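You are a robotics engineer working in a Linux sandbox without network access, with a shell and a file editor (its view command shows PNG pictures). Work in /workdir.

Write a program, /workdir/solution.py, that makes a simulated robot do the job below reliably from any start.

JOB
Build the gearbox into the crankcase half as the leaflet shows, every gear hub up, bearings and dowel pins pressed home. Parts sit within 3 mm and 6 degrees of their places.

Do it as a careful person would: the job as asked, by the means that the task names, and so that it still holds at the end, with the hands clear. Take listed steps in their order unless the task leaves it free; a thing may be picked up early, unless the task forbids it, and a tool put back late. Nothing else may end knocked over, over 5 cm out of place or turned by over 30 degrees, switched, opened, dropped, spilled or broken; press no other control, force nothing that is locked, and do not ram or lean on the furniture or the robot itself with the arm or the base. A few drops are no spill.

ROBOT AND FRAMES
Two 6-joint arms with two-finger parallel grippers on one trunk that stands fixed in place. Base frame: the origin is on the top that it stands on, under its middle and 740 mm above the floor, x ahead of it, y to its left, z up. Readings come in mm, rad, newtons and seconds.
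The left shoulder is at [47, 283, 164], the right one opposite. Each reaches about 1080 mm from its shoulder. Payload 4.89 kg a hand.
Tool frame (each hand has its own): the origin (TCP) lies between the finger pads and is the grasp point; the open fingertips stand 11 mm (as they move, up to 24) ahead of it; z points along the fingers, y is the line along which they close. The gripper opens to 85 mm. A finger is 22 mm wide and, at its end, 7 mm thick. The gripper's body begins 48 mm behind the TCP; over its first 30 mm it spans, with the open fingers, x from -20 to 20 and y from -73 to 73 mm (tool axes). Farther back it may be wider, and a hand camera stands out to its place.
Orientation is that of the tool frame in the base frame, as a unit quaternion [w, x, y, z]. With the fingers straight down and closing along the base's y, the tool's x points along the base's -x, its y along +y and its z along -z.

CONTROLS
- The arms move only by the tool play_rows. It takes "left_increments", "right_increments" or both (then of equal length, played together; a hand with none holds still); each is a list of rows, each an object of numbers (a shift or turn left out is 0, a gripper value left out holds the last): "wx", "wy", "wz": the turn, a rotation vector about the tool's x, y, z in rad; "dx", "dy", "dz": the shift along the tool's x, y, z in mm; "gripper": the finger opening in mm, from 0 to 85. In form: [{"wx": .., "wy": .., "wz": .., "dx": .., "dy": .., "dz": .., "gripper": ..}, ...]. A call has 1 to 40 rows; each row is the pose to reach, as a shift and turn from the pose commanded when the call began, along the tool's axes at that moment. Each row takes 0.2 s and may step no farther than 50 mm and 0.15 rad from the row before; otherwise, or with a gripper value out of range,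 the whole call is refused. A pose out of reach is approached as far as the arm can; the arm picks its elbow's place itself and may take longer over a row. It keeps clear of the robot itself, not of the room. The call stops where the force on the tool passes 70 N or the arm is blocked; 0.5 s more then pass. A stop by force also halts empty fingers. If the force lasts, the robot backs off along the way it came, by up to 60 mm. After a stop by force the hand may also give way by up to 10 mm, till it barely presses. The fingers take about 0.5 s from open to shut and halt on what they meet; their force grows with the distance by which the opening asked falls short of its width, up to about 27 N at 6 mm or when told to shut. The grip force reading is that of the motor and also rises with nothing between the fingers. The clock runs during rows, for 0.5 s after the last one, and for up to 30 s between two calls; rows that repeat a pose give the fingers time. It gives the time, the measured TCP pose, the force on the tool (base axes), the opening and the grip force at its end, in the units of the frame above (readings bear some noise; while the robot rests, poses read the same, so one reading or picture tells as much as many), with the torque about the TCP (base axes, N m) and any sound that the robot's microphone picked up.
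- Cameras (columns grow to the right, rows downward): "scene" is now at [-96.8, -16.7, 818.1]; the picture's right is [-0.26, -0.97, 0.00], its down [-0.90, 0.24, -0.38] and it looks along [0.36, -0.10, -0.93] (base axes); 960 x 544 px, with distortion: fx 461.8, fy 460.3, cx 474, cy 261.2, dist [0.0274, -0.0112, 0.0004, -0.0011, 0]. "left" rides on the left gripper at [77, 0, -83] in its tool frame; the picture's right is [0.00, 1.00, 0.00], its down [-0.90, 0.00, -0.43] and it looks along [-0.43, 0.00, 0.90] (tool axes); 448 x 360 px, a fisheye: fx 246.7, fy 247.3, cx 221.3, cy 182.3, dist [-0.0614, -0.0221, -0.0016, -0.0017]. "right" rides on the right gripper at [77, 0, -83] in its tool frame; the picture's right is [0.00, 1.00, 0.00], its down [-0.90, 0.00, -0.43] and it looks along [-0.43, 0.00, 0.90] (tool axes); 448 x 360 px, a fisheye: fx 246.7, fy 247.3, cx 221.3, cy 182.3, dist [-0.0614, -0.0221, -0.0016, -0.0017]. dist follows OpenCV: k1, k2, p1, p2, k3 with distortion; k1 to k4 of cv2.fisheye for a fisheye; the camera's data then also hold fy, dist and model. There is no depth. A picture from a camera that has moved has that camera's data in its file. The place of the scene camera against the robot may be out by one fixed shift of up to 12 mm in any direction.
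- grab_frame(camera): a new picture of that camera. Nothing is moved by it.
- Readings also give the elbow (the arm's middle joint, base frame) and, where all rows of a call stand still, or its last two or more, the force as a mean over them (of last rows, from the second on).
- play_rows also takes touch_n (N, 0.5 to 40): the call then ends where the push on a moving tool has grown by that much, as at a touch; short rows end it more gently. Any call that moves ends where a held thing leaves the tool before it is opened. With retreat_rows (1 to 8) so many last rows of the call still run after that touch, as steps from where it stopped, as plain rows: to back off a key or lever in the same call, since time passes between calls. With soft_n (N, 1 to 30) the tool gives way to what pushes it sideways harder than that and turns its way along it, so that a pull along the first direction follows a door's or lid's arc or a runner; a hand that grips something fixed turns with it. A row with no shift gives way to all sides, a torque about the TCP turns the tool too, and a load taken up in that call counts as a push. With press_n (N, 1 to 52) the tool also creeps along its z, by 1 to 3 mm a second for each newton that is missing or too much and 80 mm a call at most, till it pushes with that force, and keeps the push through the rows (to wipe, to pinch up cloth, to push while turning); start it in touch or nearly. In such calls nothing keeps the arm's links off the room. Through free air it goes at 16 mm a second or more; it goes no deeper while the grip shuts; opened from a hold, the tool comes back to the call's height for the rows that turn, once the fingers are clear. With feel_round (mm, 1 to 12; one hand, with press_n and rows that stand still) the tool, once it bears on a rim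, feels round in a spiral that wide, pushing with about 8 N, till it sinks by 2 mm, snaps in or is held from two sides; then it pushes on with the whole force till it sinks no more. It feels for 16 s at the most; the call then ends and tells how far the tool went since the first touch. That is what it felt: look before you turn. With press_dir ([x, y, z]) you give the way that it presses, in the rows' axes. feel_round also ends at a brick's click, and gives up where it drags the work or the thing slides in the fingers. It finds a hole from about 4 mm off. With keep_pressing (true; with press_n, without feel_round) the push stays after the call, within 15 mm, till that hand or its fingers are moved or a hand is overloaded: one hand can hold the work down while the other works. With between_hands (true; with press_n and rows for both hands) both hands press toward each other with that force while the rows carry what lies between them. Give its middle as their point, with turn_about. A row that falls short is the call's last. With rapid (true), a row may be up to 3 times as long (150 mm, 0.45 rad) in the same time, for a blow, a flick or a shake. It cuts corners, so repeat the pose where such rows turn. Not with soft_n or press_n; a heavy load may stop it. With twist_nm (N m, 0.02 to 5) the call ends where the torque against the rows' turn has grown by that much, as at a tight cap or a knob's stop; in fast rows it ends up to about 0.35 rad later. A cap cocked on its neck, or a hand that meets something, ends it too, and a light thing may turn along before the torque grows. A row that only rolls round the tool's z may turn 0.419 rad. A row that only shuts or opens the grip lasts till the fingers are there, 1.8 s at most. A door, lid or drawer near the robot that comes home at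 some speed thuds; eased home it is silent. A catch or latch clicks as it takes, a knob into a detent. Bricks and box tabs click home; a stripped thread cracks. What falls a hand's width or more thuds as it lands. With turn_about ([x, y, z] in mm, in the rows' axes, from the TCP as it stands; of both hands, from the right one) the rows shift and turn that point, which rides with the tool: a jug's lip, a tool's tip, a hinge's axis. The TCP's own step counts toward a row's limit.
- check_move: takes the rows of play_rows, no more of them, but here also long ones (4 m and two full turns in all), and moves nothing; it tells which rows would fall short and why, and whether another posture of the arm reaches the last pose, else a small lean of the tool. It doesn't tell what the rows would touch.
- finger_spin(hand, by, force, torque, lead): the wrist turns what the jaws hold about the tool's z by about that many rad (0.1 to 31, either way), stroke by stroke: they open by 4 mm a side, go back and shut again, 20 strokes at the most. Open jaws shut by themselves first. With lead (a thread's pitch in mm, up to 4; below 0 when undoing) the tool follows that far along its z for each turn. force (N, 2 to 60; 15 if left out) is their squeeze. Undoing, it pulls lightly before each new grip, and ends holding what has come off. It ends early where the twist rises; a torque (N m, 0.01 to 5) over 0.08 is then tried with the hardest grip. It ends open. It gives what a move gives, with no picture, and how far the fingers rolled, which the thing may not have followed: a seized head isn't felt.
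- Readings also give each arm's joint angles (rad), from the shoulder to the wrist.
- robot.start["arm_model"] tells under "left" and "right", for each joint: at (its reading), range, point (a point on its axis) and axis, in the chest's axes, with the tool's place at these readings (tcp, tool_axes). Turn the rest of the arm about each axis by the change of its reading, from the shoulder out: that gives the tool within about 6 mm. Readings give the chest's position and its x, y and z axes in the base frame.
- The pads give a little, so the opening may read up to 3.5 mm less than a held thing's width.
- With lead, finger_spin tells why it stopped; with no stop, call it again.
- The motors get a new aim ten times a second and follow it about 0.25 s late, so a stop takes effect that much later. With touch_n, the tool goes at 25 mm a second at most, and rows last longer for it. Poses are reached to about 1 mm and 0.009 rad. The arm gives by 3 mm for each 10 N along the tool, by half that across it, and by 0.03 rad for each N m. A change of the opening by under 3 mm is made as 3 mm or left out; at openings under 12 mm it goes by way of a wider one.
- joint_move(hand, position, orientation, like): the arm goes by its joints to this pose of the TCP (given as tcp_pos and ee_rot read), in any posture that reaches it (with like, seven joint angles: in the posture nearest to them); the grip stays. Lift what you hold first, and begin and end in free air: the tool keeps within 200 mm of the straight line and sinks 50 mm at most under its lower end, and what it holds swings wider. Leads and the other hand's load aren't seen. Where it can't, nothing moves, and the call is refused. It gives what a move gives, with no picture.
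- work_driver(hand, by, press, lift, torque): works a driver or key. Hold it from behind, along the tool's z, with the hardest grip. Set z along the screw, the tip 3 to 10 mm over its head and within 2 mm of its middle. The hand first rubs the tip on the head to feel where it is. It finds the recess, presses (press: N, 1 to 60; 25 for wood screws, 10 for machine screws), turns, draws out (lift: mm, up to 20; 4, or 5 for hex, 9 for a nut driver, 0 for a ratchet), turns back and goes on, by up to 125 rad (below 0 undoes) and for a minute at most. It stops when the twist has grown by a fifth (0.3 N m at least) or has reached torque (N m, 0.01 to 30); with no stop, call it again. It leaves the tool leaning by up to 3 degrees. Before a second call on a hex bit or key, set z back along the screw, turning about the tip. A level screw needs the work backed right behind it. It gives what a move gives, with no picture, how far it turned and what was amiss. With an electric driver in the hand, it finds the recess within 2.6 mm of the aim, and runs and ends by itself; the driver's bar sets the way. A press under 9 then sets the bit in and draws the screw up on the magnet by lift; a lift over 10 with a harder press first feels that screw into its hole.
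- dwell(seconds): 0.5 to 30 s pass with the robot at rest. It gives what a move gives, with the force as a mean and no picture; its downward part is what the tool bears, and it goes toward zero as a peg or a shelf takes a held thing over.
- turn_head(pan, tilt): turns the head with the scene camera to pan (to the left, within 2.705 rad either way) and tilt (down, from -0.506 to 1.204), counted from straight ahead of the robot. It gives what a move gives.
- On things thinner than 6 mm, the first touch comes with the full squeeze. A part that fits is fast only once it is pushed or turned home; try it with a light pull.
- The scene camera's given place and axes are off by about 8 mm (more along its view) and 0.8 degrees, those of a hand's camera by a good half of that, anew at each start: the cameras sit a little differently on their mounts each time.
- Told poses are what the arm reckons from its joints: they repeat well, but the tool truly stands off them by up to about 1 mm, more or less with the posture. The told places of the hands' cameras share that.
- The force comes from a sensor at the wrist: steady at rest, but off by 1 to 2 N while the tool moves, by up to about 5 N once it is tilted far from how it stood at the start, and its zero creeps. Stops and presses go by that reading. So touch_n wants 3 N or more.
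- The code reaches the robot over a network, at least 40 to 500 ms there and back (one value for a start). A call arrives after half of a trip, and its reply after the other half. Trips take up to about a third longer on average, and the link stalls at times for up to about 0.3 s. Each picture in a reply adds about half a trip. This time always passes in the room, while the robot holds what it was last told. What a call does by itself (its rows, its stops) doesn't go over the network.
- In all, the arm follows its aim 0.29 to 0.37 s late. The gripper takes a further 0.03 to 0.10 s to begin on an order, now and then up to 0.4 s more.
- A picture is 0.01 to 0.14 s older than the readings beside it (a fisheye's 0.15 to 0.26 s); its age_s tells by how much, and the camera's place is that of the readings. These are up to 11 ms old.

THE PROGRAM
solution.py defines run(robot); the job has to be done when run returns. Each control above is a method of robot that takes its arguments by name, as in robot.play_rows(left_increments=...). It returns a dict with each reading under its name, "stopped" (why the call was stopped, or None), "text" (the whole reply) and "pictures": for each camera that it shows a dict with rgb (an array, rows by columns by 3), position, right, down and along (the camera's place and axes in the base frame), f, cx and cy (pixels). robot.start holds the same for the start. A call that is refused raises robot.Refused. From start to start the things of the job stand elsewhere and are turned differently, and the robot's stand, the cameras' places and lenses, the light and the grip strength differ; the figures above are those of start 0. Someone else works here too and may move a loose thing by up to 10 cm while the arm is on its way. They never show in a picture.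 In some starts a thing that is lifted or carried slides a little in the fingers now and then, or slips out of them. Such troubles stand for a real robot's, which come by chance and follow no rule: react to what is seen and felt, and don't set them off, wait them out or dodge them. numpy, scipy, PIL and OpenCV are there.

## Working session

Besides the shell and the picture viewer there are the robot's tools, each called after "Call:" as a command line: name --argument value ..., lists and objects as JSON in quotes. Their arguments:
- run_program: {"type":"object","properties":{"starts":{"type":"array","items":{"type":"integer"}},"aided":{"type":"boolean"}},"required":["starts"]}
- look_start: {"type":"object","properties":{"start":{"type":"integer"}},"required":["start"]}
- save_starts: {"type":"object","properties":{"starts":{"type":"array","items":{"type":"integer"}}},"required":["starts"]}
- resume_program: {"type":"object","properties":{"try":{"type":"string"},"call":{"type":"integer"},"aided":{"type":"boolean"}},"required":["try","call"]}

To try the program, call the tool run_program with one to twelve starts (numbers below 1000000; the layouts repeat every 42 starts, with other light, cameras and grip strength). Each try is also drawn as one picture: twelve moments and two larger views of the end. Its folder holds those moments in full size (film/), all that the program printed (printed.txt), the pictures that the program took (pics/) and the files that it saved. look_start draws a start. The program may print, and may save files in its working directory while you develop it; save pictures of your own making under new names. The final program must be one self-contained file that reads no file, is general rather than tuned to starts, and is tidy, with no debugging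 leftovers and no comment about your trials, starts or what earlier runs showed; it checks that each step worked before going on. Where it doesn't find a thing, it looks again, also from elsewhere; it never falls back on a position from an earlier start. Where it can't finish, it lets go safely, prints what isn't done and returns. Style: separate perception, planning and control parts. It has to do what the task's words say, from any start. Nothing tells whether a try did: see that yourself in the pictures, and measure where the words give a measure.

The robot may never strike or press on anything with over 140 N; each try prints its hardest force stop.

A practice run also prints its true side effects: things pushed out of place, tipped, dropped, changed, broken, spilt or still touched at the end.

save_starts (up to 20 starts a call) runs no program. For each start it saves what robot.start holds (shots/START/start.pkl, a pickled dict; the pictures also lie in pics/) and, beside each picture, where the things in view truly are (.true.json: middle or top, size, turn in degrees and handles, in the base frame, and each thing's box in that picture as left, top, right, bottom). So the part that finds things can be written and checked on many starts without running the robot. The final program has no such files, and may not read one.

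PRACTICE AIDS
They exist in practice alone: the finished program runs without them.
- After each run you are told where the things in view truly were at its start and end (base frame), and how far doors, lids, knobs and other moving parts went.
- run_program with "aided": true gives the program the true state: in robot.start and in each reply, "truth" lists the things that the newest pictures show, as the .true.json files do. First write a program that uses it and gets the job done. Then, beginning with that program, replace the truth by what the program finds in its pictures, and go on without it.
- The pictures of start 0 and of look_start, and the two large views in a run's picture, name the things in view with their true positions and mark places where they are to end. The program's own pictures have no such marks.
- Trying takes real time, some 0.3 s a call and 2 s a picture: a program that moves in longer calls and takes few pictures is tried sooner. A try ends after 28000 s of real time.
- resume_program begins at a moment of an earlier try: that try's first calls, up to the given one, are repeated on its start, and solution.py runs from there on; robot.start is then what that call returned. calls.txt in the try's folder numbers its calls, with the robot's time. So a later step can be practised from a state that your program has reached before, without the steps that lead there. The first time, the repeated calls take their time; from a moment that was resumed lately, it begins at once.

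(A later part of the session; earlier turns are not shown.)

```bash
cd /workdir && cat src/g_control.py devrun.py k1.py k2.py
```

```text
# ======================================================================================
# Control
# ======================================================================================

ROW_KEYS = ("dx", "dy", "dz", "wx", "wy", "wz")
GIVE = np.array([0.15, 0.15, 0.3])      # mm that the arm bends for each newton, along the tool's axes


def eased(count):
    """Shares of a way, row by row, that start and end gently."""
    speeds = np.minimum(np.arange(1, count + 1), np.arange(count, 0, -1)).clip(0, 3)
    return np.cumsum(speeds) / speeds.sum()


class Arm:
    """One arm: its readings, the pose that it is aiming at, and its moves."""

    def __init__(self, robot, hand):
        self.robot, self.hand = robot, hand
        self.mount = np.zeros(6)        # its camera's error
        self.held = None                # the part in its fingers, in the tool's frame
        self.snaps = 0                  # how often a push fit was heard to go home
        self.blocked = None             # the posture in which it was last stopped on a route
        self.zero = np.zeros(3)
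        self.read(robot.start)
        self.aim = self.pose

    def read(self, reply):
        w, x, y, z = reply[f"{self.hand}_ee_rot"]
        self.pose = Pose(np.array(reply[f"{self.hand}_tcp_pos"], float), Rotation.from_quat([x, y, z, w]).as_matrix())
        self.force = np.array(reply[f"{self.hand}_force"], float)
        self.width = reply[f"{self.hand}_width"]
        self.snaps += "snap" in str(reply.get("heard"))

    @property
    def posture(self):
        return posture_of(self.hand, self.aim)

    @property
    def push(self):
        """The force on the tool since the last tare."""
        return self.force - self.zero

    def tare(self):
        self.zero = self.force

    # ---- moves

    def send(self, poses, grip, options):
        """One call with a row for each pose. Returns why it was stopped, if it was."""
        steps = [self.aim.inverse() @ pose for pose in poses]
        rows = [dict(zip(ROW_KEYS, map(float, np.r_[step.p, to_rotvec(step.R)]))) for step in steps]
        if grip is not None:
            rows[0]["gripper"] = float(grip)
        try:
            reply = self.robot.play_rows(**{f"{self.hand}_increments": rows}, **options)
        except self.robot.Refused as refusal:
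            raise Trouble(f"a move of the {self.hand} arm was refused: {refusal}")
        self.read(reply)
        if any("out of reach" in key for key in reply):
            self.aim = self.pose
            raise Blocked(f"the {self.hand} arm fell short")
        return reply["stopped"]

    def play(self, poses, grip=None, **options):
        """Go through these poses, one a row. Returns False if a touch or anything else cut the way short."""
        poses, restarts = list(poses), 0
        while poses:
            batch = poses[:(len(poses) - 1) % 40 + 1]       # a long way pauses early, not close to its end
            batch = list(takewhile(lambda pose: norm(to_rotvec(self.aim.R.T @ pose.R)) < 2.8, batch))
            stopped = self.send(batch, grip, options)
            done, self.aim = self.where_stopped([self.aim] + batch) if stopped else (len(batch), batch[-1])
            if self.held and self.width < self.held.kind.grip - 3:
                kind, self.held = self.held.kind, None
                raise Slipped(f"the {kind.name} has slipped out")
            poses = poses[done:]
            if stopped:
                # The robot also stops where the fingertips leave a thing that they only rested on.
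                if "left the tool" not in stopped or restarts > 2:
                    return False
                poses, restarts = [self.aim.toward(poses[0], 0.5)] + poses, restarts + 1
        return True

    def where_stopped(self, way):
        """How many rows of a way were done, and the aim: on that way, as far beyond the tool as the arm has given."""
        place = self.pose.p - self.pose.R @ (self.pose.R.T @ self.push * GIVE)
        dense = [(row, a.toward(b, share)) for row, (a, b) in enumerate(zip(way, way[1:]))
                 for share in np.linspace(0, 1, 6)]
        row, nearest = min(dense, key=lambda each: norm(each[1].p - place)
                           + 100 * norm(to_rotvec(each[1].R.T @ self.pose.R)))
        return row, nearest if norm(nearest.p - place) < 2.5 else Pose(place, self.pose.R)

    def line(self, goal, step=30.0, grip=None, **options):
        """Go straight to a pose, by at most so many mm a row."""
        length = max(norm(goal.p - self.aim.p), norm(to_rotvec(self.aim.R.T @ goal.R)) * step / 0.1)
        count = int(length / step) + 1
        shares = np.arange(1, count + 1) / count if step < 6 else eased(count + 2 * (length > 8))
        return self.play([self.aim.toward(goal, share) for share in shares], grip, **options)

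    def shift(self, by, step=30.0, grip=None, **options):
        return self.line(self.aim.moved(by), step, grip, **options)

    def rise(self, lift, slant=0.0):
        self.play(hover(self.aim, share * lift, slant) for share in eased(int(lift / 20) + 3))

    def follow(self, legs, grip=None):
        """Go along a route, slowing between its legs. If it is stopped, it goes back a little and raises Blocked."""
        poses = [self.aim]
        for leg in legs:
            tools = Body(self.hand, leg).tool
            turns = Rotation.from_matrix(np.swapaxes(tools.R[:-1], 1, 2) @ tools.R[1:]).magnitude()
            efforts = np.max([norm(np.diff(tools.p, axis=0)) / 46, turns / 0.14,
                              np.abs(np.diff(joints_of(leg), axis=0)).max(1) / 0.2], axis=0)
            efforts = np.r_[0, np.cumsum(efforts + 1e-9)]
            count = int(efforts[-1] / (0.7 if self.held else 1.0)) + 3
            rows = eased(count) * efforts[-1]
            if self.held and len(legs) > 1 and leg is legs[-1]:     # a load does not linger over the crankcase
                rows = np.linspace(0, efforts[-1], int(efforts[-1]) + 2)[1:]
            tools = Body(self.hand, np.stack([np.interp(rows, efforts, values) for values in leg.T], -1)).tool
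            poses += [tools[row] for row in range(len(rows))]
        self.tare()
        with suppress(Blocked):
            if self.play(poses[1:], grip):
                self.aim = self.aim.toward(self.pose, 0.3)      # so that errors in the reckoned aim do not add up
                return
        self.blocked, row = self.posture, self.where_stopped(poses)[0]
        self.play(poses[row::-1][:3])
        raise Blocked(f"the {self.hand} arm was stopped on its way")

    def settle(self, goal):
        """Bring the measured pose to the goal."""
        for _ in range(2):
            miss = Pose(goal.p - self.pose.p, goal.R @ self.pose.R.T)
            if norm(miss.p) < 0.3 and norm(to_rotvec(miss.R)) < 0.008:
                break
            self.line(Pose(self.aim.p + miss.p, miss.R @ self.aim.R))

    def set_grip(self, width):
        self.play([self.aim] * 2, width)

    def let_go(self, spare):
        self.held = None
        self.set_grip(min(self.width + spare, 85.0))

    # ---- work by touch

    @property
    def foot(self):
        """The height of the held part's foot."""
        return (self.pose @ self.held.pose).p[2]

    @property
    def tips(self):
        """The height of the upright hand's fingertips."""
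        return self.pose.p[2] - fingertip(self.width)

    def sink(self, foot, limit, step=2.0):
        """Lower the held part to this height unless it takes more than limit newtons. True if it got there."""
        self.shift((foot - (self.aim @ self.held.pose).p[2]) * UP, step, touch_n=limit)
        return self.foot < foot + 1.5

    def lean(self, force):
        """Bear down with about this force."""
        self.shift((self.push[2] - force) * GIVE[2] * UP, 1.5)

    def yield_sideways(self, gain):
        self.shift(np.clip(self.push * [gain, gain, 0], -2, 2))

    def tap(self, spot):
        """Lift the held part over a spot and set it down lightly. Returns how far above the spot the tool stops."""
        way = [at_height(self.aim.p, spot[2] + 2.5)] + [spot + z * UP for z in np.arange(2.5, -4, -1.2)]
        self.play([Pose(point, self.aim.R) for point in way], touch_n=4)
        return self.pose.p[2] - spot[2]

    def tap_round(self):
        """Tap in widening rings for a place where the held part sinks deeper, and stay at the deepest."""
        centre = at_height(self.aim.p, self.pose.p[2])
        for ring in (circle(1.4, 6), circle(2.8, 11)):
            rises = []
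            for spot in centre + ring:
                rises.append(self.tap(spot))
                if rises[-1] < -0.5:
                    return
            if np.median(rises) > 0.9:
                break
        self.tap(centre)

    def thread(self, foot):
        """Work the held part down to this height, onto a shaft or into a hole. True if it got there."""
        blocked, tries = [], 0
        while tries < 6 and len(blocked) < 14:
            if self.sink(foot, 10 if tries < 3 else 15):
                if norm(self.push[:2]) > 2:
                    self.yield_sideways(0.17)
                return True
            self.lean(9 if tries < 3 else 14)
            tries = sum(abs(level - self.foot) < 0.6 for level in blocked) + 1
            blocked.append(self.foot)
            if tries % 3 and norm(self.push[:2]) > 1.3:
                self.yield_sideways(0.25)
            else:
                self.tap_round()
        return False

    def swing_home(self, seat):
        """Lower a fork on its rail, and sweep its jaws to and fro on the hub till they slip past it."""
        start = self.aim.R
        self.sink(seat + 10, 8, 5.0)
        for angle in np.r_[0:2, 2:-3:-1, -3:5, 5:-7:-1]:
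            if norm(self.push[:2]) > 2:
                self.yield_sideways(0.15)
            self.line(Pose(self.aim.p, rot(2, angle * DEG) @ start), 2.0)
            self.sink(seat, 6, 1.5)
            if self.foot < seat + 3:
                return True
            self.lean(4.0)
        return False

    def press(self, force):
        """Bear down on what lies under the fingertips, harder and harder."""
        for _ in range(6):
            if self.push[2] > force - 4:
                break
            self.lean(force)
import sys; sys.path.insert(0,'/workdir')
import pickle,time,traceback,functools,os
from sol import *
import sol
K={k.name:k for k in KINDS}
np.set_printoptions(suppress=True,linewidth=220,precision=1)
class Log:
    "robot wrapper that keeps pictures with truth and readings"
    def __init__(s,robot,verbose=True):
        s.r=robot; s.start=robot.start; s.Refused=robot.Refused; s.last=robot.start; s.shots=[]; s.truth={}; s.verbose=verbose; s.tag=''; s.n=0; s.events=[]; s.note(robot.start)
    def note(s,r):
        seen={}
        for t in r.get('truth') or []: seen.setdefault(t['name'],[]).append(t)
        for k,v in seen.items():
            if k!='dowel pin' or len(v)>=2 or k not in s.truth: s.truth[k]=v
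        s.seen=seen
        for c,p in (r.get('pictures') or {}).items():
            s.shots.append(dict(cam=c,data=dict(p),truth=r.get('truth'),tag=s.tag,call=s.n,state={k:v for k,v in s.last.items() if k.startswith(('left_','right_'))}))
    def __getattr__(s,name):
        def f(**kw):
            r=getattr(s.r,name)(**kw); s.n+=1
            if 'left_tcp_pos' in r: s.last=r
            if r.get('pictures'): s.note(r)
            if name=='play_rows':
                h='left' if 'left_increments' in kw else 'right'; st=r['stopped'] or ''
                st='TOUCH' if 'as much as was asked' in st else st and '!!STOP '+st[:110]
                for k in r:
                    if 'out of reach' in k: st+=' !!SHORT '+str(r[k])[:110]
                if '!!' in st and 'left the tool' not in st: s.events.append((s.n,h,st,{k:v for k,v in r.items() if k.startswith(('left_','right_'))}))
                print(f"      [{s.n}] {h[0]} n{len(kw[h+'_increments'])}{'t%g'%kw['touch_n'] if 'touch_n' in kw else ''}",r[h+'_tcp_pos'],'F',r[h+'_force'],'w',r[h+'_width'],'t',r['time'],st,r.get('heard') or '')
            elif name=='grab_frame': print(f"      [{s.n}] pic {kw['camera']} #{len(s.shots)-1}")
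            return r
        return f
    def save(s,extra=None): pickle.dump((s.shots,extra),open('shots.pkl','wb')); pickle.dump(s.events,open('events.pkl','wb'))
def part_of(t):
    k=K[t['name']]; c=np.array(t['centre'],float); y=t['yaw']*DEG
    if 45<t['tilt']<135: return Part(k,lying_pose(k,c,y-90*DEG))
    if k.jaws: c=c-24.5*heading(y)
    return Part(k,level_pose(c[0],c[1],y))
short=lambda k:''.join(w[:2] for w in k.name.replace('smallest','XS').replace('largest','XL').split()[:2])
class Traced(Job):
    def err(s,p,fresh=False):
        ts=(s.robot.seen if fresh else s.robot.truth).get(p.kind.name,[])
        if not ts: return None,None
        t=min(ts,key=lambda t:norm(t['centre']-p.middle)); return t['centre']-p.middle,t
    def stock(s):
        o=[]
        for p in s.room.loose:
            e,t=s.err(p); o.append(f"{short(p.kind)}{'' if p.sure else '?'}{'L' if p.lying else ''}:{p.score:.2f}/{p.pixel:.1f}"+('' if e is None else f"/{norm(e[:2]):.0f}"+'!!!'*bool(norm(e[:2])>15)))
        print('   stock',len(o),' '.join(o))
    def find_case(s):
        s.robot.tag='scene'; super().find_case(); print('   case',s.room.case.p,round(s.room.case.yaw/DEG),'leaflet',s.room.leaflet.p,s.room.leaflet_half)
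    def calibrate_hand(s,h):
        s.robot.tag='cal'; o=super().calibrate_hand(h); print('   cal',h,len(o),s.arms[h].mount*[1,1,1,57,57,57],s.cases.get(h) and s.cases[h].p); return o
    def survey(s,*a):
        s.robot.tag='survey'; t=time.process_time(); super().survey(*a); s.stock(); print('   survey cpu',round(time.process_time()-t))
    def look_at(s,t): print('   look_at',t); return super().look_at(t)
    def choose(s,step,*a):
        t=time.process_time(); part,m=super().choose(step,*a)
        print(f"{step.kind.name}: {m.hand} {'fit' if m.fits else 'SHIFT'}{' slant'*(m.slant>0)} cost {m.cost:.1f} at {part.middle} drop {m.goal.p[2]-step.seat if m.fits else 0:.1f} tilt {np.arccos(-m.grasp.R[2,2].clip(-1,1))/DEG:.0f} cpu {time.process_time()-t:.0f} t {s.robot.last['time']}"); return part,m
    def home_in(s,arm,part,grasp,slant):
        s.robot.tag='look '+part.kind.name
        try: g=super().home_in(arm,part,grasp,slant)
        except Elsewhere: s.stock(); raise
        e,t=s.err(part,True); print('   found',round(part.score,2),e,t and part.shows_yaw and round(wrap(part_of(t).yaw-part.yaw,np.pi)/DEG,1),'grasp z',round(grasp.p[2],1),'n',len(s.room.loose)); s.robot.tag='held '+part.kind.name; return g
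    def carry_over(s,step,move):
        super().carry_over(step,move)
        if step.kind.bore: return
        arm=s.arms[move.hand]; sh=s.robot.shots[-1]['state']; w,x,y,z=sh[arm.hand+'_ee_rot']
        pose=Pose(np.array(sh[arm.hand+'_tcp_pos']),Rotation.from_quat([x,y,z,w]).as_matrix()); p=Part(step.kind,pose@arm.held.pose); e,t=s.err(p,True)
        print('   inhand',e,t and t['tilt'],t and step.kind.jaws and round(wrap(t['yaw']*DEG-p.yaw)/DEG))
    def lower(s,step,arm,end):
        n=s.robot.n; super().lower(step,arm,end); print('   lowered in',s.robot.n-n,'calls')
    def reach_top(s,step,arm):
        arm=super().reach_top(step,arm); print('   proud',round(arm.tips-step.top,1),arm.push); return arm
    def rework(s,*a): print('   !!REWORK'); return super().rework(*a)
    def do_step(s,step):
        super().do_step(step); s.dump(f'job_{len(s.room.built)}.pkl')
    def prepare(s): super().prepare(); s.dump('job_0.pkl')
    def dump(s,name='job.pkl',**more):
        r=s.robot; s.robot=None
        for a in s.arms.values(): a.robot=None
        pickle.dump((s,more),open(name,'wb')); s.robot=r
        for a in s.arms.values(): a.robot=r
        print('dumped',name,'after call',r.n,'t',r.last['time'],'cpu',round(time.process_time()))
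def load(name,r):
    j,more=pickle.load(open(name,'rb')); j.robot=r
    for a in j.arms.values(): a.robot=r
    for p in j.room.loose+[a.held for a in j.arms.values() if a.held]: p.kind=K[p.kind.name]
    j.room.built=LEAFLET[:len(j.room.built)]
    return j,more
def verdict(j):
    "truth at the end, from the head camera (aided runs only)"
    r=j.robot; r.truth={}; r.grab_frame(camera='scene'); bad=[]
    if not r.truth: return
    for st in LEAFLET:
        want=Part(st.kind,j.room.seat(st)); e,t=j.err(want)
        if e is None: bad.append(short(st.kind)+':unseen')
        elif norm(e[:2])>2.2 or abs(e[2])>0.6 or (t['tilt']>4 and not(st.kind is DOWEL and t['tilt']>176)) or st.kind.jaws and abs(wrap(t['yaw']*DEG-want.yaw))>3*DEG: bad.append(f"{short(st.kind)}:{e} {t['tilt']} {t['yaw']}")
    print('VERDICT','ok' if not bad else bad)
def logged(f):
    def run(robot):
        out=sys.stdout; sys.stdout=open('log.txt','w',buffering=1); r=Log(robot); extra=None
        try: extra=f(r)
        except Exception: traceback.print_exc(file=sys.stdout); print('CRASH',file=out)
        r.save(extra); sys.stdout=out
    return run
@logged
def full(r):
    made=[]
    def make(robot): made.append(Traced(robot)); return made[0]
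    sol.Job=make; sol.run(r)
    if made[0].room: verdict(made[0])
from devrun import *
import glob
from data import sheet,label
def cases(pat='runs/029_*'):
    out=[]
    for d in sorted(glob.glob(pat)):
        shots,_=pickle.load(open(d+'/shots.pkl','rb'))
        for f in sorted(glob.glob(d+'/askew_*.pkl')):
            j,more=load(f,None); lo,hi=more['shots']; pics=[]
            for sh in shots[lo:hi]:
                p=Picture(sh['data']); cam=sh['cam']; st=sh['state']
                if cam in HANDS: p.correct(j.arms[cam].mount)
                for h in HANDS:
                    w,x,y,z=st[h+'_ee_rot']; pose=Pose(np.array(st[h+'_tcp_pos'],float),Rotation.from_quat([x,y,z,w]).as_matrix())
                    c,r=Body(h,posture_of(h,pose)).balls(1,7 if h==cam else 13); m=8 if cam in HANDS else 22
                    p.hide(c,r+m)
                    if h==cam: p.hide(*finger_balls(pose,st[h+'_width']))
                c,r=mast_balls(); p.hide(c,r+m-8)
                p.cam=cam; pics.append(p)
            out.append(dict(name=d[-7:].strip('t_')+f[-6:-4],job=j,pics=pics,truth=more['truth'],kind=K[more['kind']],where=more['where']))
    return out
def crop(p,c,half=70,n=200):
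    u=p.project(c); s=half/ (norm(c-p.pose.p)/p.focal[0]); M=np.array([[n/2/s,0,n/2-u[0]*n/2/s],[0,n/2/s,n/2-u[1]*n/2/s]])
    return cv2.warpAffine((255*(p.rgb[...,::-1]/255)**0.75).astype(np.uint8),M,(n,n),flags=cv2.INTER_CUBIC),M
if __name__=='__main__':
    C=cases(); print(len(C)); print(C[0]['truth']); ims=[]
    for i,c in enumerate(C):
        t=c['truth']; print(i,c['name'],c['kind'].name,np.array(t['centre'])-c['job'].room.case.p,t['tilt'],t['yaw'],len(c['pics']))
        if int(sys.argv[1])<=i<int(sys.argv[2]):
            hp=[p for p in c['pics'] if p.cam!='scene'][:3]
            ims+=[label(crop(p,np.array(t['centre'],float))[0],f"{i} {short(c['kind'])} {t['tilt']}") for p in hp]+[np.zeros((200,200,3),np.uint8)]*(3-len(hp))
    sheet(ims,6)
from k1 import *
from data import overlay
def hide_hull(p,pts): cv2.fillConvexPoly(p.usable, cv2.convexHull(np.round(p.project(pts)).astype(np.int32)), 0)
def mask_known(p,room,kind):
    p.colours
    grey={'black','silver'}
    for part in room.loose+[Part(s.kind,room.seat(s)) for s in room.built]:
        if part.kind.colour==kind.colour or part.kind is DRUM and kind.colour in grey:
            for h in part.hulls(2.0): hide_hull(p,h)
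    if kind.colour=='silver':
        for h in room.solids()[:1]+room.solids()[2:]: hide_hull(p,h)
def suspects(pictures,room,kind,middle,half,count=3):
    span=Part(kind,None).span
    points=np.stack([Grid(middle,half,4.0,z).points() for z in range(6,70,6)])
    flat=points.reshape(-1,points.shape[2],3); vals=[]
    for p in pictures:
        s=0.5*span/p.pixel_size(np.asarray(middle,float)); u=p.usable.astype(np.float32)
        m=p.colours[kind.colour]*u
        vals.append(p.sample(blur(m,s)-0.7*blur(m,2.5*s),flat))
    v=np.sort(vals,0)[:].mean(0)
    out=[]
    for _ in range(count):
        i=np.unravel_index(np.argmax(v),v.shape); out.append((float(v[i]),flat[i])); v[norm((flat-flat[i])[...,:2])<span+10]=-9
    return out
if __name__=='__main__':
    C=cases()
    for i,c in enumerate(C):
        hp=[p for p in c['pics'] if p.cam!='scene']
        if len(hp)<3: continue
        room=c['job'].room; room.loose=[p for p in room.loose if not(p.kind is BLOCK and p.pixel==1.0 and p.score==1.0)]
        t=np.array(c['truth']['centre'],float)
        for p in hp: mask_known(p,room,c['kind'])
        s=suspects(hp,room,c['kind'],t+[20,-20,0],90)
        print(i,short(c['kind']),c['truth']['tilt'],[(round(v,2),(q-t).round().tolist()) for v,q in s])
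```

```bash
cd /workdir && cat lg.sh; grep -n "large ball" runs/031_start122/log.txt | head -30; n=$(grep -n "large ball bearing:" runs/031_start122/log.txt | head -1 | cut -d: -f1); sed -n "$n,$((n+110))p" runs/031_start122/log.txt | cut -c1-150
```

```text
#!/bin/bash
grep -v "^      \[.*[0-9]  *$\|^      \[.*pic\|TOUCH *$\|^dumped" runs/$1/log.txt | cut -c1-${2:-260}
499:large ball bearing: right SHIFT cost 14.5 at [ 505.6 -382.8    6. ] drop 0.0 tilt 10 cpu 5 t 947.0
517:large ball bearing: right fit cost 0.0 at [ 385.8 -471.2    6. ] drop 0.0 tilt 0 cpu 1 t 983.7
608:the large ball bearing does not go into its place; trying again
616:large ball bearing: right fit cost 0.0 at [ 385.8 -471.2    6. ] drop 0.0 tilt 0 cpu 1 t 1146.0
680:the large ball bearing does not go into its place; trying again
688:large ball bearing: right SHIFT cost 12.0 at [ 385.8 -471.2    6. ] drop 0.0 tilt 10 cpu 5 t 1272.1
706:large ball bearing: right SHIFT cost 12.0 at [ 385.8 -471.2    6. ] drop 0.0 tilt 10 cpu 5 t 1306.4
724:large ball bearing: right SHIFT cost 12.0 at [ 385.8 -471.2    6. ] drop 0.0 tilt 10 cpu 4 t 1341.0
742:large ball bearing: right SHIFT cost 12.0 at [ 385.8 -471.2    6. ] drop 0.0 tilt 10 cpu 5 t 1377.4
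760:large ball bearing: right SHIFT cost 12.0 at [ 385.8 -471.2    6. ] drop 0.0 tilt 10 cpu 5 t 1412.8
778:large ball bearing: right SHIFT cost 12.0 at [ 385.8 -471.2    6. ] drop 0.0 tilt 10 cpu 5 t 1446.1
796:large ball bearing: right SHIFT cost 12.0 at [ 385.8 -471.2    6. ] drop 0.0 tilt 10 cpu 5 t 1479.2
812:large ball bearing: right SHIFT cost 12.0 at [ 385.8 -471.2    6. ] drop 0.0 tilt 10 cpu 5 t 1512.5
830:large ball bearing: right SHIFT cost 12.0 at [ 385.8 -471.2    6. ] drop 0.0 tilt 10 cpu 5 t 1548.0
843:the large ball bearing has slipped out; trying again
845:Stopped: the large ball bearing could not be fitted.
848:Not done: large ball bearing, dowel pin, dowel pin
large ball bearing: right SHIFT cost 14.5 at [ 505.6 -382.8    6. ] drop 0.0 tilt 10 cpu 5 t 947.0
      [410] r n16 [503.5, -384.6, 99.6] F [-0.2, -0.2, 0.0] w 50.0 t 957.0  
      [411] pic right #60
      [412] r n5 [503.9, -384.8, 57.3] F [0.2, 0.0, 0.1] w 50.0 t 959.8  
      [413] pic right #61
      [414] r n1 [505.0, -383.7, 58.5] F [-0.2, -0.1, -0.4] w 50.0 t 961.8  
      [415] r n1 [505.1, -382.9, 59.5] F [0.3, 0.0, -0.2] w 50.0 t 963.1  
   found 0.81 [-0.2 -0.4  0. ] False grasp z 26.8 n 4
      [416] r n6t4 [505.2, -382.9, 30.8] F [0.5, 0.0, 0.6] w 50.0 t 965.4  
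      [417] r n3t3 [505.1, -382.9, 27.2] F [0.2, 0.2, 1.0] w 50.0 t 967.1  
      [418] r n2 [505.2, -382.9, 27.2] F [0.2, 0.3, 1.1] w 39.3 t 969.4  
      [419] r n4 [504.9, -382.9, 59.0] F [0.0, 0.2, -1.4] w 39.3 t 971.3  
      [420] r n7 [383.3, -471.3, 57.2] F [0.5, 0.7, -0.8] w 39.3 t 973.9  
      [421] r n6t4 [384.3, -471.3, 31.5] F [0.2, 0.1, -0.2] w 39.3 t 976.1  
      [422] r n8t3 [384.1, -471.1, 27.1] F [-0.4, -0.2, 0.6] w 39.3 t 978.4 TOUCH 
      [423] r n1 [384.1, -471.1, 27.1] F [-0.3, -0.2, 0.3] w 39.3 t 979.7  
      [424] r n2 [384.2, -471.1, 27.1] F [-0.5, -0.1, 0.2] w 49.1 t 981.4  
      [425] r n6 [384.3, -470.8, 98.6] F [-0.4, -0.1, -0.2] w 49.1 t 983.7  
large ball bearing: right fit cost 0.0 at [ 385.8 -471.2    6. ] drop 0.0 tilt 0 cpu 1 t 983.7
      [426] r n4 [384.9, -471.6, 100.9] F [0.0, -0.4, -0.2] w 49.1 t 986.3  
      [427] pic right #62
      [428] r n5 [383.1, -471.6, 57.7] F [0.4, -0.3, 0.9] w 49.1 t 989.1  
      [429] pic right #63
      [430] r n1 [384.6, -471.7, 57.0] F [0.2, -0.1, 0.0] w 49.1 t 991.1  
      [431] r n1 [384.7, -470.7, 56.8] F [0.2, -0.1, 0.2] w 49.1 t 992.4  
   found 0.79 [ 0.5 -0.8  0. ] False grasp z 25.2 n 4
      [432] r n6t4 [384.7, -470.8, 29.7] F [1.2, -0.8, 0.1] w 49.1 t 994.6  
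      [433] r n3t3 [384.8, -470.6, 25.4] F [0.6, 0.0, 0.0] w 49.1 t 996.3  
      [434] r n2 [384.9, -470.7, 25.5] F [0.2, -0.4, -0.2] w 39.3 t 998.7  
      [435] r n4 [384.7, -470.7, 57.6] F [0.2, -0.9, -1.2] w 39.3 t 1000.6  
      [436] r n36 [205.5, -117.7, 146.5] F [0.3, -0.3, -0.6] w 39.3 t 1010.1  
      [437] r n10t10 [205.4, -117.4, 132.7] F [0.9, -0.6, 0.1] w 38.8 t 1013.1 TOUCH 
      [438] r n2 [205.4, -117.4, 132.7] F [-0.7, -1.5, 5.6] w 38.8 t 1014.6  
      [439] r n1 [205.0, -117.9, 130.2] F [-0.6, -2.5, -0.3] w 38.8 t 1015.9  
      [440] r n2t10 [205.0, -118.0, 130.1] F [-1.2, -2.0, 5.7] w 38.8 t 1017.4  
      [441] r n1 [205.0, -118.0, 129.9] F [-1.5, -2.9, 8.5] w 38.8 t 1018.7  
      [442] r n1 [205.0, -118.0, 129.8] F [-1.5, -2.8, 8.2] w 38.8 t 1020.0  
      [443] r n1t10 [205.0, -118.1, 129.7] F [-1.0, -2.4, 5.9] w 38.8 t 1021.2  
      [444] r n1 [205.0, -118.1, 129.7] F [-0.9, -2.4, 5.9] w 38.8 t 1022.5  
      [445] r n1 [205.0, -118.3, 129.3] F [-0.2, 1.1, 5.0] w 38.8 t 1023.8  
      [446] r n1t10 [205.0, -118.3, 129.3] F [-0.3, 1.0, 4.7] w 38.8 t 1025.1  
      [447] r n1 [205.0, -118.3, 129.2] F [-1.0, 0.6, 7.8] w 38.8 t 1026.4  
      [448] r n1 [205.1, -118.3, 129.1] F [-1.0, 0.5, 7.4] w 38.8 t 1027.7  
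      [449] r n1t10 [205.0, -118.3, 129.0] F [2.7, 0.8, 4.2] w 38.8 t 1029.0  
      [450] r n1 [204.9, -118.3, 129.0] F [2.4, 0.1, 7.1] w 38.8 t 1030.3  
      [451] r n1 [205.0, -118.3, 128.9] F [-0.8, 0.6, 7.5] w 38.8 t 1031.6  
      [452] r n1t10 [205.0, -118.3, 128.9] F [0.4, 2.5, 2.4] w 38.8 t 1032.9  
      [453] r n2 [205.0, -118.4, 128.8] F [-0.8, 0.9, 8.0] w 38.8 t 1034.4  
      [454] r n7t4 [205.1, -118.3, 128.9] F [1.1, 0.5, -5.4] w 38.8 t 1035.8 TOUCH 
      [455] r n7t4 [205.1, -118.3, 129.0] F [-0.1, -0.9, -0.3] w 38.8 t 1037.3 TOUCH 
      [456] r n7t4 [205.1, -118.3, 129.1] F [0.1, -1.1, 0.6] w 38.8 t 1038.7 TOUCH 
      [457] r n7t4 [205.0, -118.3, 129.1] F [1.2, -0.5, -2.5] w 38.8 t 1040.0 TOUCH 
      [458] r n7t4 [205.0, -118.2, 129.2] F [0.4, -0.8, 0.2] w 38.8 t 1041.4 TOUCH 
      [459] r n7t4 [205.0, -118.3, 129.3] F [1.1, 3.2, -0.3] w 38.8 t 1042.9 TOUCH 
      [460] r n7t4 [205.4, -118.4, 130.3] F [1.7, 3.9, -1.6] w 38.8 t 1044.2 TOUCH 
      [461] r n7t4 [205.2, -118.7, 130.8] F [-0.6, 3.9, -1.3] w 38.8 t 1045.7 TOUCH 
      [462] r n7t4 [205.3, -118.4, 130.9] F [0.2, 0.3, -0.6] w 38.8 t 1047.5 TOUCH 
      [463] r n7t4 [205.3, -118.5, 130.1] F [0.5, -0.5, -0.5] w 38.8 t 1049.4 TOUCH 
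      [464] r n7t4 [205.1, -118.3, 130.6] F [0.7, -0.8, 0.0] w 38.8 t 1051.0 TOUCH 
      [465] r n7t4 [204.8, -118.3, 130.6] F [1.1, 0.0, -0.1] w 38.8 t 1052.6 TOUCH 
      [466] r n7t4 [204.8, -118.3, 130.4] F [1.5, 0.6, -0.4] w 38.8 t 1054.2 TOUCH 
      [467] r n7t4 [204.8, -118.3, 130.7] F [1.6, 0.8, -0.5] w 38.8 t 1055.7 TOUCH 
      [468] r n7t4 [204.9, -118.3, 130.4] F [1.0, 0.8, -0.4] w 38.8 t 1057.3 TOUCH 
      [469] r n7t4 [205.0, -118.4, 130.2] F [1.1, 1.4, -0.7] w 38.8 t 1058.9 TOUCH 
      [470] r n7t4 [205.5, -118.6, 130.1] F [-2.7, 4.8, -0.3] w 38.8 t 1060.5 TOUCH 
      [471] r n7t4 [205.4, -118.6, 129.7] F [0.9, 4.3, -1.4] w 38.8 t 1062.6 TOUCH 
      [472] r n2t15 [205.4, -118.7, 129.6] F [-3.3, 3.5, 4.5] w 38.8 t 1064.1  
      [473] r n2 [205.2, -118.4, 129.1] F [-5.3, 1.9, 12.5] w 38.8 t 1065.6  
      [474] r n1 [205.0, -118.4, 128.9] F [0.5, 0.4, 11.5] w 38.8 t 1066.9  
      [475] r n2t15 [205.0, -118.4, 128.8] F [2.7, 2.1, 3.2] w 38.8 t 1068.4  
      [476] r n3 [204.9, -118.4, 128.7] F [1.0, 0.1, 11.8] w 38.8 t 1070.0  
      [477] r n7t4 [205.0, -118.3, 128.6] F [0.8, 1.0, -3.5] w 38.8 t 1071.5 TOUCH 
      [478] r n7t4 [205.0, -118.3, 128.7] F [-0.1, 0.3, -0.8] w 38.8 t 1072.8 TOUCH 
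      [479] r n7t4 [204.9, -118.3, 128.8] F [3.4, -0.9, -1.1] w 38.8 t 1074.3 TOUCH 
      [480] r n7t4 [204.9, -118.3, 128.8] F [1.6, -0.4, -2.8] w 38.8 t 1075.6 TOUCH 
      [481] r n7t4 [204.9, -118.2, 128.9] F [0.4, -1.0, -0.3] w 38.8 t 1077.0 TOUCH 
      [482] r n7t4 [204.9, -118.3, 129.0] F [0.8, 3.3, -0.7] w 38.8 t 1078.5 TOUCH 
      [483] r n7t4 [204.9, -118.3, 129.0] F [0.3, 0.2, -0.1] w 38.8 t 1080.0 TOUCH 
      [484] r n7t4 [204.9, -118.3, 129.0] F [0.7, 0.7, -2.9] w 38.8 t 1081.3 TOUCH 
      [485] r n7t4 [205.0, -118.2, 129.4] F [0.0, -0.7, 0.2] w 38.8 t 1082.6 TOUCH 
      [486] r n7t4 [204.9, -118.2, 129.5] F [0.9, -1.2, -0.6] w 38.8 t 1084.2 TOUCH 
      [487] r n7t4 [204.8, -118.3, 130.8] F [1.5, -1.8, 0.1] w 38.8 t 1085.7 TOUCH 
      [488] r n7t4 [204.8, -118.3, 130.6] F [1.4, -1.0, -0.1] w 38.8 t 1087.3 TOUCH 
      [489] r n7t4 [204.8, -118.3, 130.5] F [2.1, -1.0, -0.8] w 38.8 t 1088.9 TOUCH 
      [490] r n7t4 [205.2, -118.4, 130.0] F [1.2, -0.2, -1.3] w 38.8 t 1090.4 TOUCH 
      [491] r n7t4 [205.3, -118.4, 129.9] F [1.5, 0.3, -0.6] w 38.8 t 1092.0 TOUCH 
      [492] r n7t4 [205.3, -118.5, 129.7] F [1.5, 3.8, -1.2] w 38.8 t 1093.6 TOUCH 
      [493] r n7t4 [205.1, -118.6, 129.7] F [4.3, 3.1, -1.7] w 38.8 t 1095.0 TOUCH 
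      [494] r n7t4 [205.0, -118.5, 129.7] F [1.3, -0.3, -0.3] w 38.8 t 1096.6 TOUCH 
      [495] r n3t15 [204.8, -118.6, 128.9] F [-1.3, -2.6, 8.2] w 38.8 t 1098.3  
      [496] r n2 [204.8, -118.6, 128.7] F [-1.7, -3.4, 10.8] w 38.8 t 1099.8  
      [497] r n7t4 [204.8, -118.6, 128.6] F [-0.1, -0.5, 0.2] w 38.8 t 1101.8 TOUCH 
      [498] r n7t4 [205.0, -118.6, 128.7] F [-3.6, -3.6, 1.5] w 38.8 t 1103.3 TOUCH 
      [499] r n7t4 [205.0, -118.6, 128.7] F [0.2, -1.2, -0.3] w 38.8 t 1104.7 TOUCH 
      [500] r n7t4 [204.9, -118.7, 128.8] F [3.9, 1.7, -1.6] w 38.8 t 1106.1 TOUCH 
      [501] r n7t4 [204.7, -118.6, 129.1] F [0.0, -0.5, 0.6] w 38.8 t 1107.4 TOUCH 
      [502] r n7t4 [205.1, -118.7, 130.1] F [-2.7, 1.3, 0.0] w 38.8 t 1109.0 TOUCH 
      [503] r n7t4 [205.1, -118.9, 130.2] F [-1.9, 4.9, -2.5] w 38.8 t 1110.4 TOUCH 
      [504] r n7t4 [205.2, -118.5, 131.1] F [-2.9, 1.3, 0.5] w 38.8 t 1112.0 TOUCH 
      [505] r n7t4 [205.3, -118.4, 130.7] F [-0.1, -0.8, 0.0] w 38.8 t 1113.6 TOUCH 
      [506] r n7t4 [204.9, -118.2, 130.6] F [3.2, -4.5, 0.5] w 38.8 t 1115.2 TOUCH 
      [507] r n7t4 [204.8, -118.2, 130.4] F [1.2, -0.8, 0.0] w 38.8 t 1116.8 TOUCH 
      [508] r n7t4 [204.7, -118.3, 130.3] F [4.7, 2.7, -1.6] w 38.8 t 1118.5 TOUCH 
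      [509] r n7t4 [204.6, -118.4, 130.2] F [1.4, 0.5, -0.5] w 38.8 t 1119.9 TOUCH 
      [510] r n7t4 [204.6, -118.4, 130.0] F [1.1, 1.0, -0.4] w 38.8 t 1121.5 TOUCH 
      [511] r n7t4 [204.9, -118.5, 129.9] F [0.2, 0.8, -0.1] w 38.8 t 1123.1 TOUCH 
      [512] r n7t4 [205.0, -118.4, 129.7] F [-0.3, -0.1, -0.2] w 38.8 t 1124.8 TOUCH 
      [513] r n7t4 [205.0, -118.4, 129.5] F [-0.3, -0.3, 0.1] w 38.8 t 1126.4 TOUCH 
      [514] r n7t4 [205.0, -118.3, 129.2] F [0.4, -0.6, -0.3] w 38.8 t 1128.3 TOUCH 
the large ball bearing does not go into its place; trying again
      [515] r n3 [204.9, -117.3, 144.4] F [0.0, -0.4, -0.6] w 38.8 t 1130.0  
```

```bash
cd /workdir && cat data.py ed.py x3.py && python k1.py 0 12
```

```text
"dev: datasets of pictures with truth"
import pickle,glob,os
from devrun import *
def hide_robot(p,st,cam):
    for h in HANDS:
        w,x,y,z=st[h+'_ee_rot']; pose=Pose(np.array(st[h+'_tcp_pos'],float),Rotation.from_quat([x,y,z,w]).as_matrix())
        c,r=Body(h,posture_of(h,pose)).balls(1,7 if h==cam else 13); p.hide(c,r+8)
        if h==cam:
            b=hand_balls(st[h+'_width']); b=b[b[:,2]>-70]; b[:,1]+=np.sign(b[:,1])*3*(b[:,2]>-40); p.hide(pose.apply(b[:,:3]),b[:,3]+3); p.tool=pose; p.width=st[h+'_width']
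    c,r=mast_balls(); p.hide(c,r)
    return p
def run_data(run):
    shots,_=pickle.load(open(f'runs/{run}/shots.pkl','rb'))
    f=f'runs/{run}/mounts.pkl'
    if not os.path.exists(f):
        M={}
        p=Picture([s for s in shots if s['cam']=='scene'][-1 if run<'016' else 1]['data'])
        for h in HANDS:
            ps=[hide_robot(Picture(s['data']),s['state'],h) for s in shots if s['tag']=='cal' and s['cam']==h][:5]
            if len(ps)<3: continue
            sc,c=find_rim(ps[0],(250,50),(200,480),[0.],2.0)
            try: M[h]=calibrate(ps,c)
            except Trouble as e: print(run,h,e)
        pickle.dump(M,open(f,'wb'))
    M=pickle.load(open(f,'rb'))
    def pic(s):
        p=Picture(s['data'])
        if s['cam'] in M: p.correct(M[s['cam']][0])
        p.tag=s['tag']; p.call=s['call']; p.truth=[part_of(t) for t in s['truth'] or [] if t['name'] in K]; p.raw=s['truth']
        return hide_robot(p,s['state'],s['cam'])
    return shots,M,pic
RUNS=sorted(os.path.basename(os.path.dirname(f)) for f in glob.glob('runs/*/shots.pkl') if f>'runs/013')
def class_image(p):
    c=p.colours; im=np.zeros(p.rgb.shape,np.float32)
    for n,col in dict(black=(160,0,160),silver=(220,220,220),orange=(0,100,255),yellow=(0,230,230),blue=(255,60,0)).items(): im+=c[n][...,None]*np.array(col,np.float32)
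    im[p.usable==0]=im[p.usable==0]*0.3+[0,70,0]
    return im.clip(0,255).astype(np.uint8)
def overlay(im,p,part,z=1,col=(0,0,255),off=(0,0)):
    for paint,pts,hull in faces(part,p.pose.p):
        u=((p.project(part.pose.apply(pts))-off+0.5)*z-0.5).astype(np.float32)
        if hull: u=cv2.convexHull(u)[:,0]
        cv2.polylines(im,[np.round(u*16).astype(np.int32)],True,col,1,cv2.LINE_AA,4)
def crop(p,parts,centre,size=64,z=3,classes=False):
    u=np.round(p.project(centre)).astype(int)-size
    src=class_image(p) if classes else (255*(p.rgb[:,:,::-1]/255)**0.7).astype(np.uint8)
    src=cv2.copyMakeBorder(src,400,400,400,400,cv2.BORDER_CONSTANT); u=np.clip(u,-400,[src.shape[1]-400-2*size,src.shape[0]-400-2*size])
    im=cv2.resize(src[u[1]+400:u[1]+400+2*size,u[0]+400:u[0]+400+2*size],None,fx=z,fy=z,interpolation=cv2.INTER_CUBIC)
    for part,col in zip(parts,[(0,0,255),(0,255,0),(255,255,0)]): overlay(im,p,part,z,col,u)
    return im
def sheet(ims,n,name='v/a.png'):
    ims=list(ims); ims+=[np.zeros_like(ims[0])]*(-len(ims)%n)
    cv2.imwrite(name,np.vstack([np.hstack(ims[i:i+n]) for i in range(0,len(ims),n)]))
def label(im,t): cv2.putText(im,t,(3,14),cv2.FONT_HERSHEY_SIMPLEX,0.5,(255,255,255),1,cv2.LINE_AA); return im
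def edit(f,*pairs):
    f='/workdir/src/'+f; s=open(f).read()
    for a,b in pairs:
        if isinstance(a,tuple): a=s[s.index(a[0]):s.index(a[1],s.index(a[0]))]
        assert s.count(a)==1,(f,a,s.count(a))
        s=s.replace(a,b)
    open(f,'w').write(s)
from devrun import *
class Fell(Exception): pass
def truth_of(j,kind,hand,where):
    r=j.robot
    for cam in (hand,'scene'):
        r.grab_frame(camera=cam); o=r.seen.get(kind.name,[])
        if len(o)>=(2 if kind is DOWEL else 1) or o and norm(o[0]['centre'][:2]-where[:2])<120: return min(o,key=lambda t:norm(t['centre'][:2]-where[:2]))
@logged
def run(r):
    j=Traced(r); j.prepare(); rng=np.random.default_rng(int(r.start['left_tcp_pos'][0]*10)); records=[]
    for step in LEAFLET:
        try:
            for _ in range(3):
                part,move=j.choose(step,[],None); j.take(part,move); arm=j.arms[move.hand]
                if move.fits: break
                j.set_down(arm,move.goal)
            kind=step.kind; hand=move.hand; play=arm.play; share=rng.uniform(0.15,1.0)
            def cut(poses,*a,**k):
                del arm.play; poses=list(poses)[:40]; arm.held=None; n=int(np.clip(share*len(poses),1,len(poses)-2))
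                steps=[arm.aim.inverse()@p for p in poses[:n+3]]; rows=[dict(zip(ROW_KEYS,map(float,np.r_[t.p,to_rotvec(t.R)]))) for t in steps]; rows[n-1]['gripper']=min(arm.width+10,85)
                arm.read(r.play_rows(**{hand+'_increments':rows})); arm.aim=arm.pose; arm.play([arm.aim]*4,0); raise Fell(poses[n-1].p)
            arm.play=cut
            try: j.carry_over(step,move)
            except Fell as e: where=e.args[0]
            t=truth_of(j,kind,hand,where)
            if t is None: j.overview(); t=truth_of(j,kind,hand,where)
            if t is None: print('DROP',short(kind),f'{share:.2f}',where-j.room.case.p,'UNSEEN'); continue
            c=np.array(t['centre'],float); lying=45<t['tilt']<135
            flat=(t['tilt']<4 or kind.family in('bearing','dowel') and t['tilt']>176) and abs(c[2]-kind.height/2)<1.2 or kind in(DOWEL,DRUM) and abs(t['tilt']-90)<8 and abs(c[2]-kind.radius)<1.5
            print('DROP',short(kind),f'{share:.2f}',where-j.room.case.p,'->',c-j.room.case.p,t['tilt'],'flat' if flat else 'ASKEW')
            if flat: j.room.loose+=[replace(part_of(t),pixel=1.0)]*(kind is not DOWEL)
            else:
                j.room.loose.append(Part(BLOCK,level_pose(*c[:2],0,c[2]),1.0,1.0))
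                r.tag='askew'; first=len(r.shots); j.overview()
                h,views=max(((h,j.planner.views_round(h,c,3)) for h in (hand,other(hand))),key=lambda v:len(v[1]))
                for tool in views:
                    with suppress(Trouble): j.travel(h,tool,85.0); j.picture(h)
                j.dump(f'askew_{len(records)}.pkl',shots=(first,len(r.shots)),truth=t,kind=kind.name,where=where); records.append(t); r.tag=''
                j.room.loose.pop(); j.room.loose=[p for p in j.room.loose if norm(p.middle[:2]-c[:2])>p.kind.radius+kind.radius+10 or p.kind is BLOCK]
            j.clear_hands()
        except Trouble as e:
            print('TROUBLE',e); arm.__dict__.pop('play',None); j.clear_hands()
35
{'name': 'smallest black gear', 'centre': [343.0, 351.0, 19.0], 'size': [25.0, 25.0, 17.0], 'yaw': 166.0, 'tilt': 0, 'foot_top_z': [10.0, 27.0]}
0 start12_0 smallest black gear [ 87.8 193.5  19. ] 0 166.0 4
1 start12_1 large silver gear [-107.2  -82.5    9. ] 180 49.0 4
2 start12_2 wide shift fork [  8.8 -45.5  33. ] 13 -160.0 4
3 start12_3 large black gear [-97.2  63.5   9. ] 180 -153.0 4
4 start12_4 narrow shift fork [299.8 280.5   4. ] 167 156.0 4
5 start12_5 smallest silver gear [   4.8 -196.5   17. ] 21 7.0 4
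6 start12_6 dowel pin [13.8 45.5 27. ] 90 -155.0 4
7 start16_0 smallest black gear [ 68.6 222.   13. ] 90 -71.0 4
8 start16_1 largest silver gear [ 120.6 -128.    12. ] 5 -21.0 4
9 start16_2 large silver gear [ 13.6 -60.   52. ] 38 -95.0 4
10 start16_3 small silver gear [-17.4 -47.   60. ] 76 26.0 4
11 start16_4 smallest silver gear [-216.4  -64.     9. ] 180 0.0 4
12 start23_0 largest silver gear [  83.9 -163.1   20. ] 17 46.0 4
13 start23_1 large silver gear [-1270.1 -1639.1  -706. ] 90 48.0 1
14 start23_2 wide shift fork [  70.9 -112.1   13. ] 21 -151.0 4
15 start23_3 large black gear [19.9  4.9 34. ] 156 28.0 4
16 start23_4 smallest silver gear [-281.1 -115.1    9. ] 180 -40.0 4
17 start23_5 shift drum [ 57.9 -23.1  45. ] 107 122.0 4
18 start31_0 largest silver gear [  78.2 -180.    11. ] 4 -115.0 4
19 start31_1 wide shift fork [186.2 -76.    4. ] 167 -84.0 4
20 start31_2 large black gear [21.2 37.  41. ] 125 87.0 4
21 start31_3 small silver gear [ -33.8 -146.    15. ] 15 -95.0 4
22 start31_4 largest black gear [19.2 54.  53. ] 22 -174.0 4
23 start31_5 smallest silver gear [  30.2 -189.    19. ] 0 -47.0 4
24 start31_6 large ball bearing [  17.2 -161.    28. ] 19 146.0 4
25 start31_7 dowel pin [ 31.2 -44.   27. ] 90 -180.0 4
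26 start7_0 smallest black gear [  9.5 -58.3  35. ] 90 -87.0 4
27 start7_1 small black gear [-1166.5    21.7  -722. ] 90 -15.0 1
28 start7_2 large silver gear [ -50.5 -356.3    9. ] 180 60.0 4
29 start7_3 wide shift fork [ 107.5 -125.3   14. ] 90 112.0 4
30 start7_4 smallest silver gear [ 108.5 -110.3   17. ] 23 -96.0 4
31 start7_5 large ball bearing [-68.5 -54.3  20. ] 90 109.0 4
32 start8_0 large silver gear [ 100.9 -256.5    9. ] 180 -105.0 4
33 start8_1 large black gear [ 9.9 75.5 57. ] 0 -128.0 4
34 start8_2 small silver gear [ 12.9 -85.5  57. ] 0 7.0 4
```

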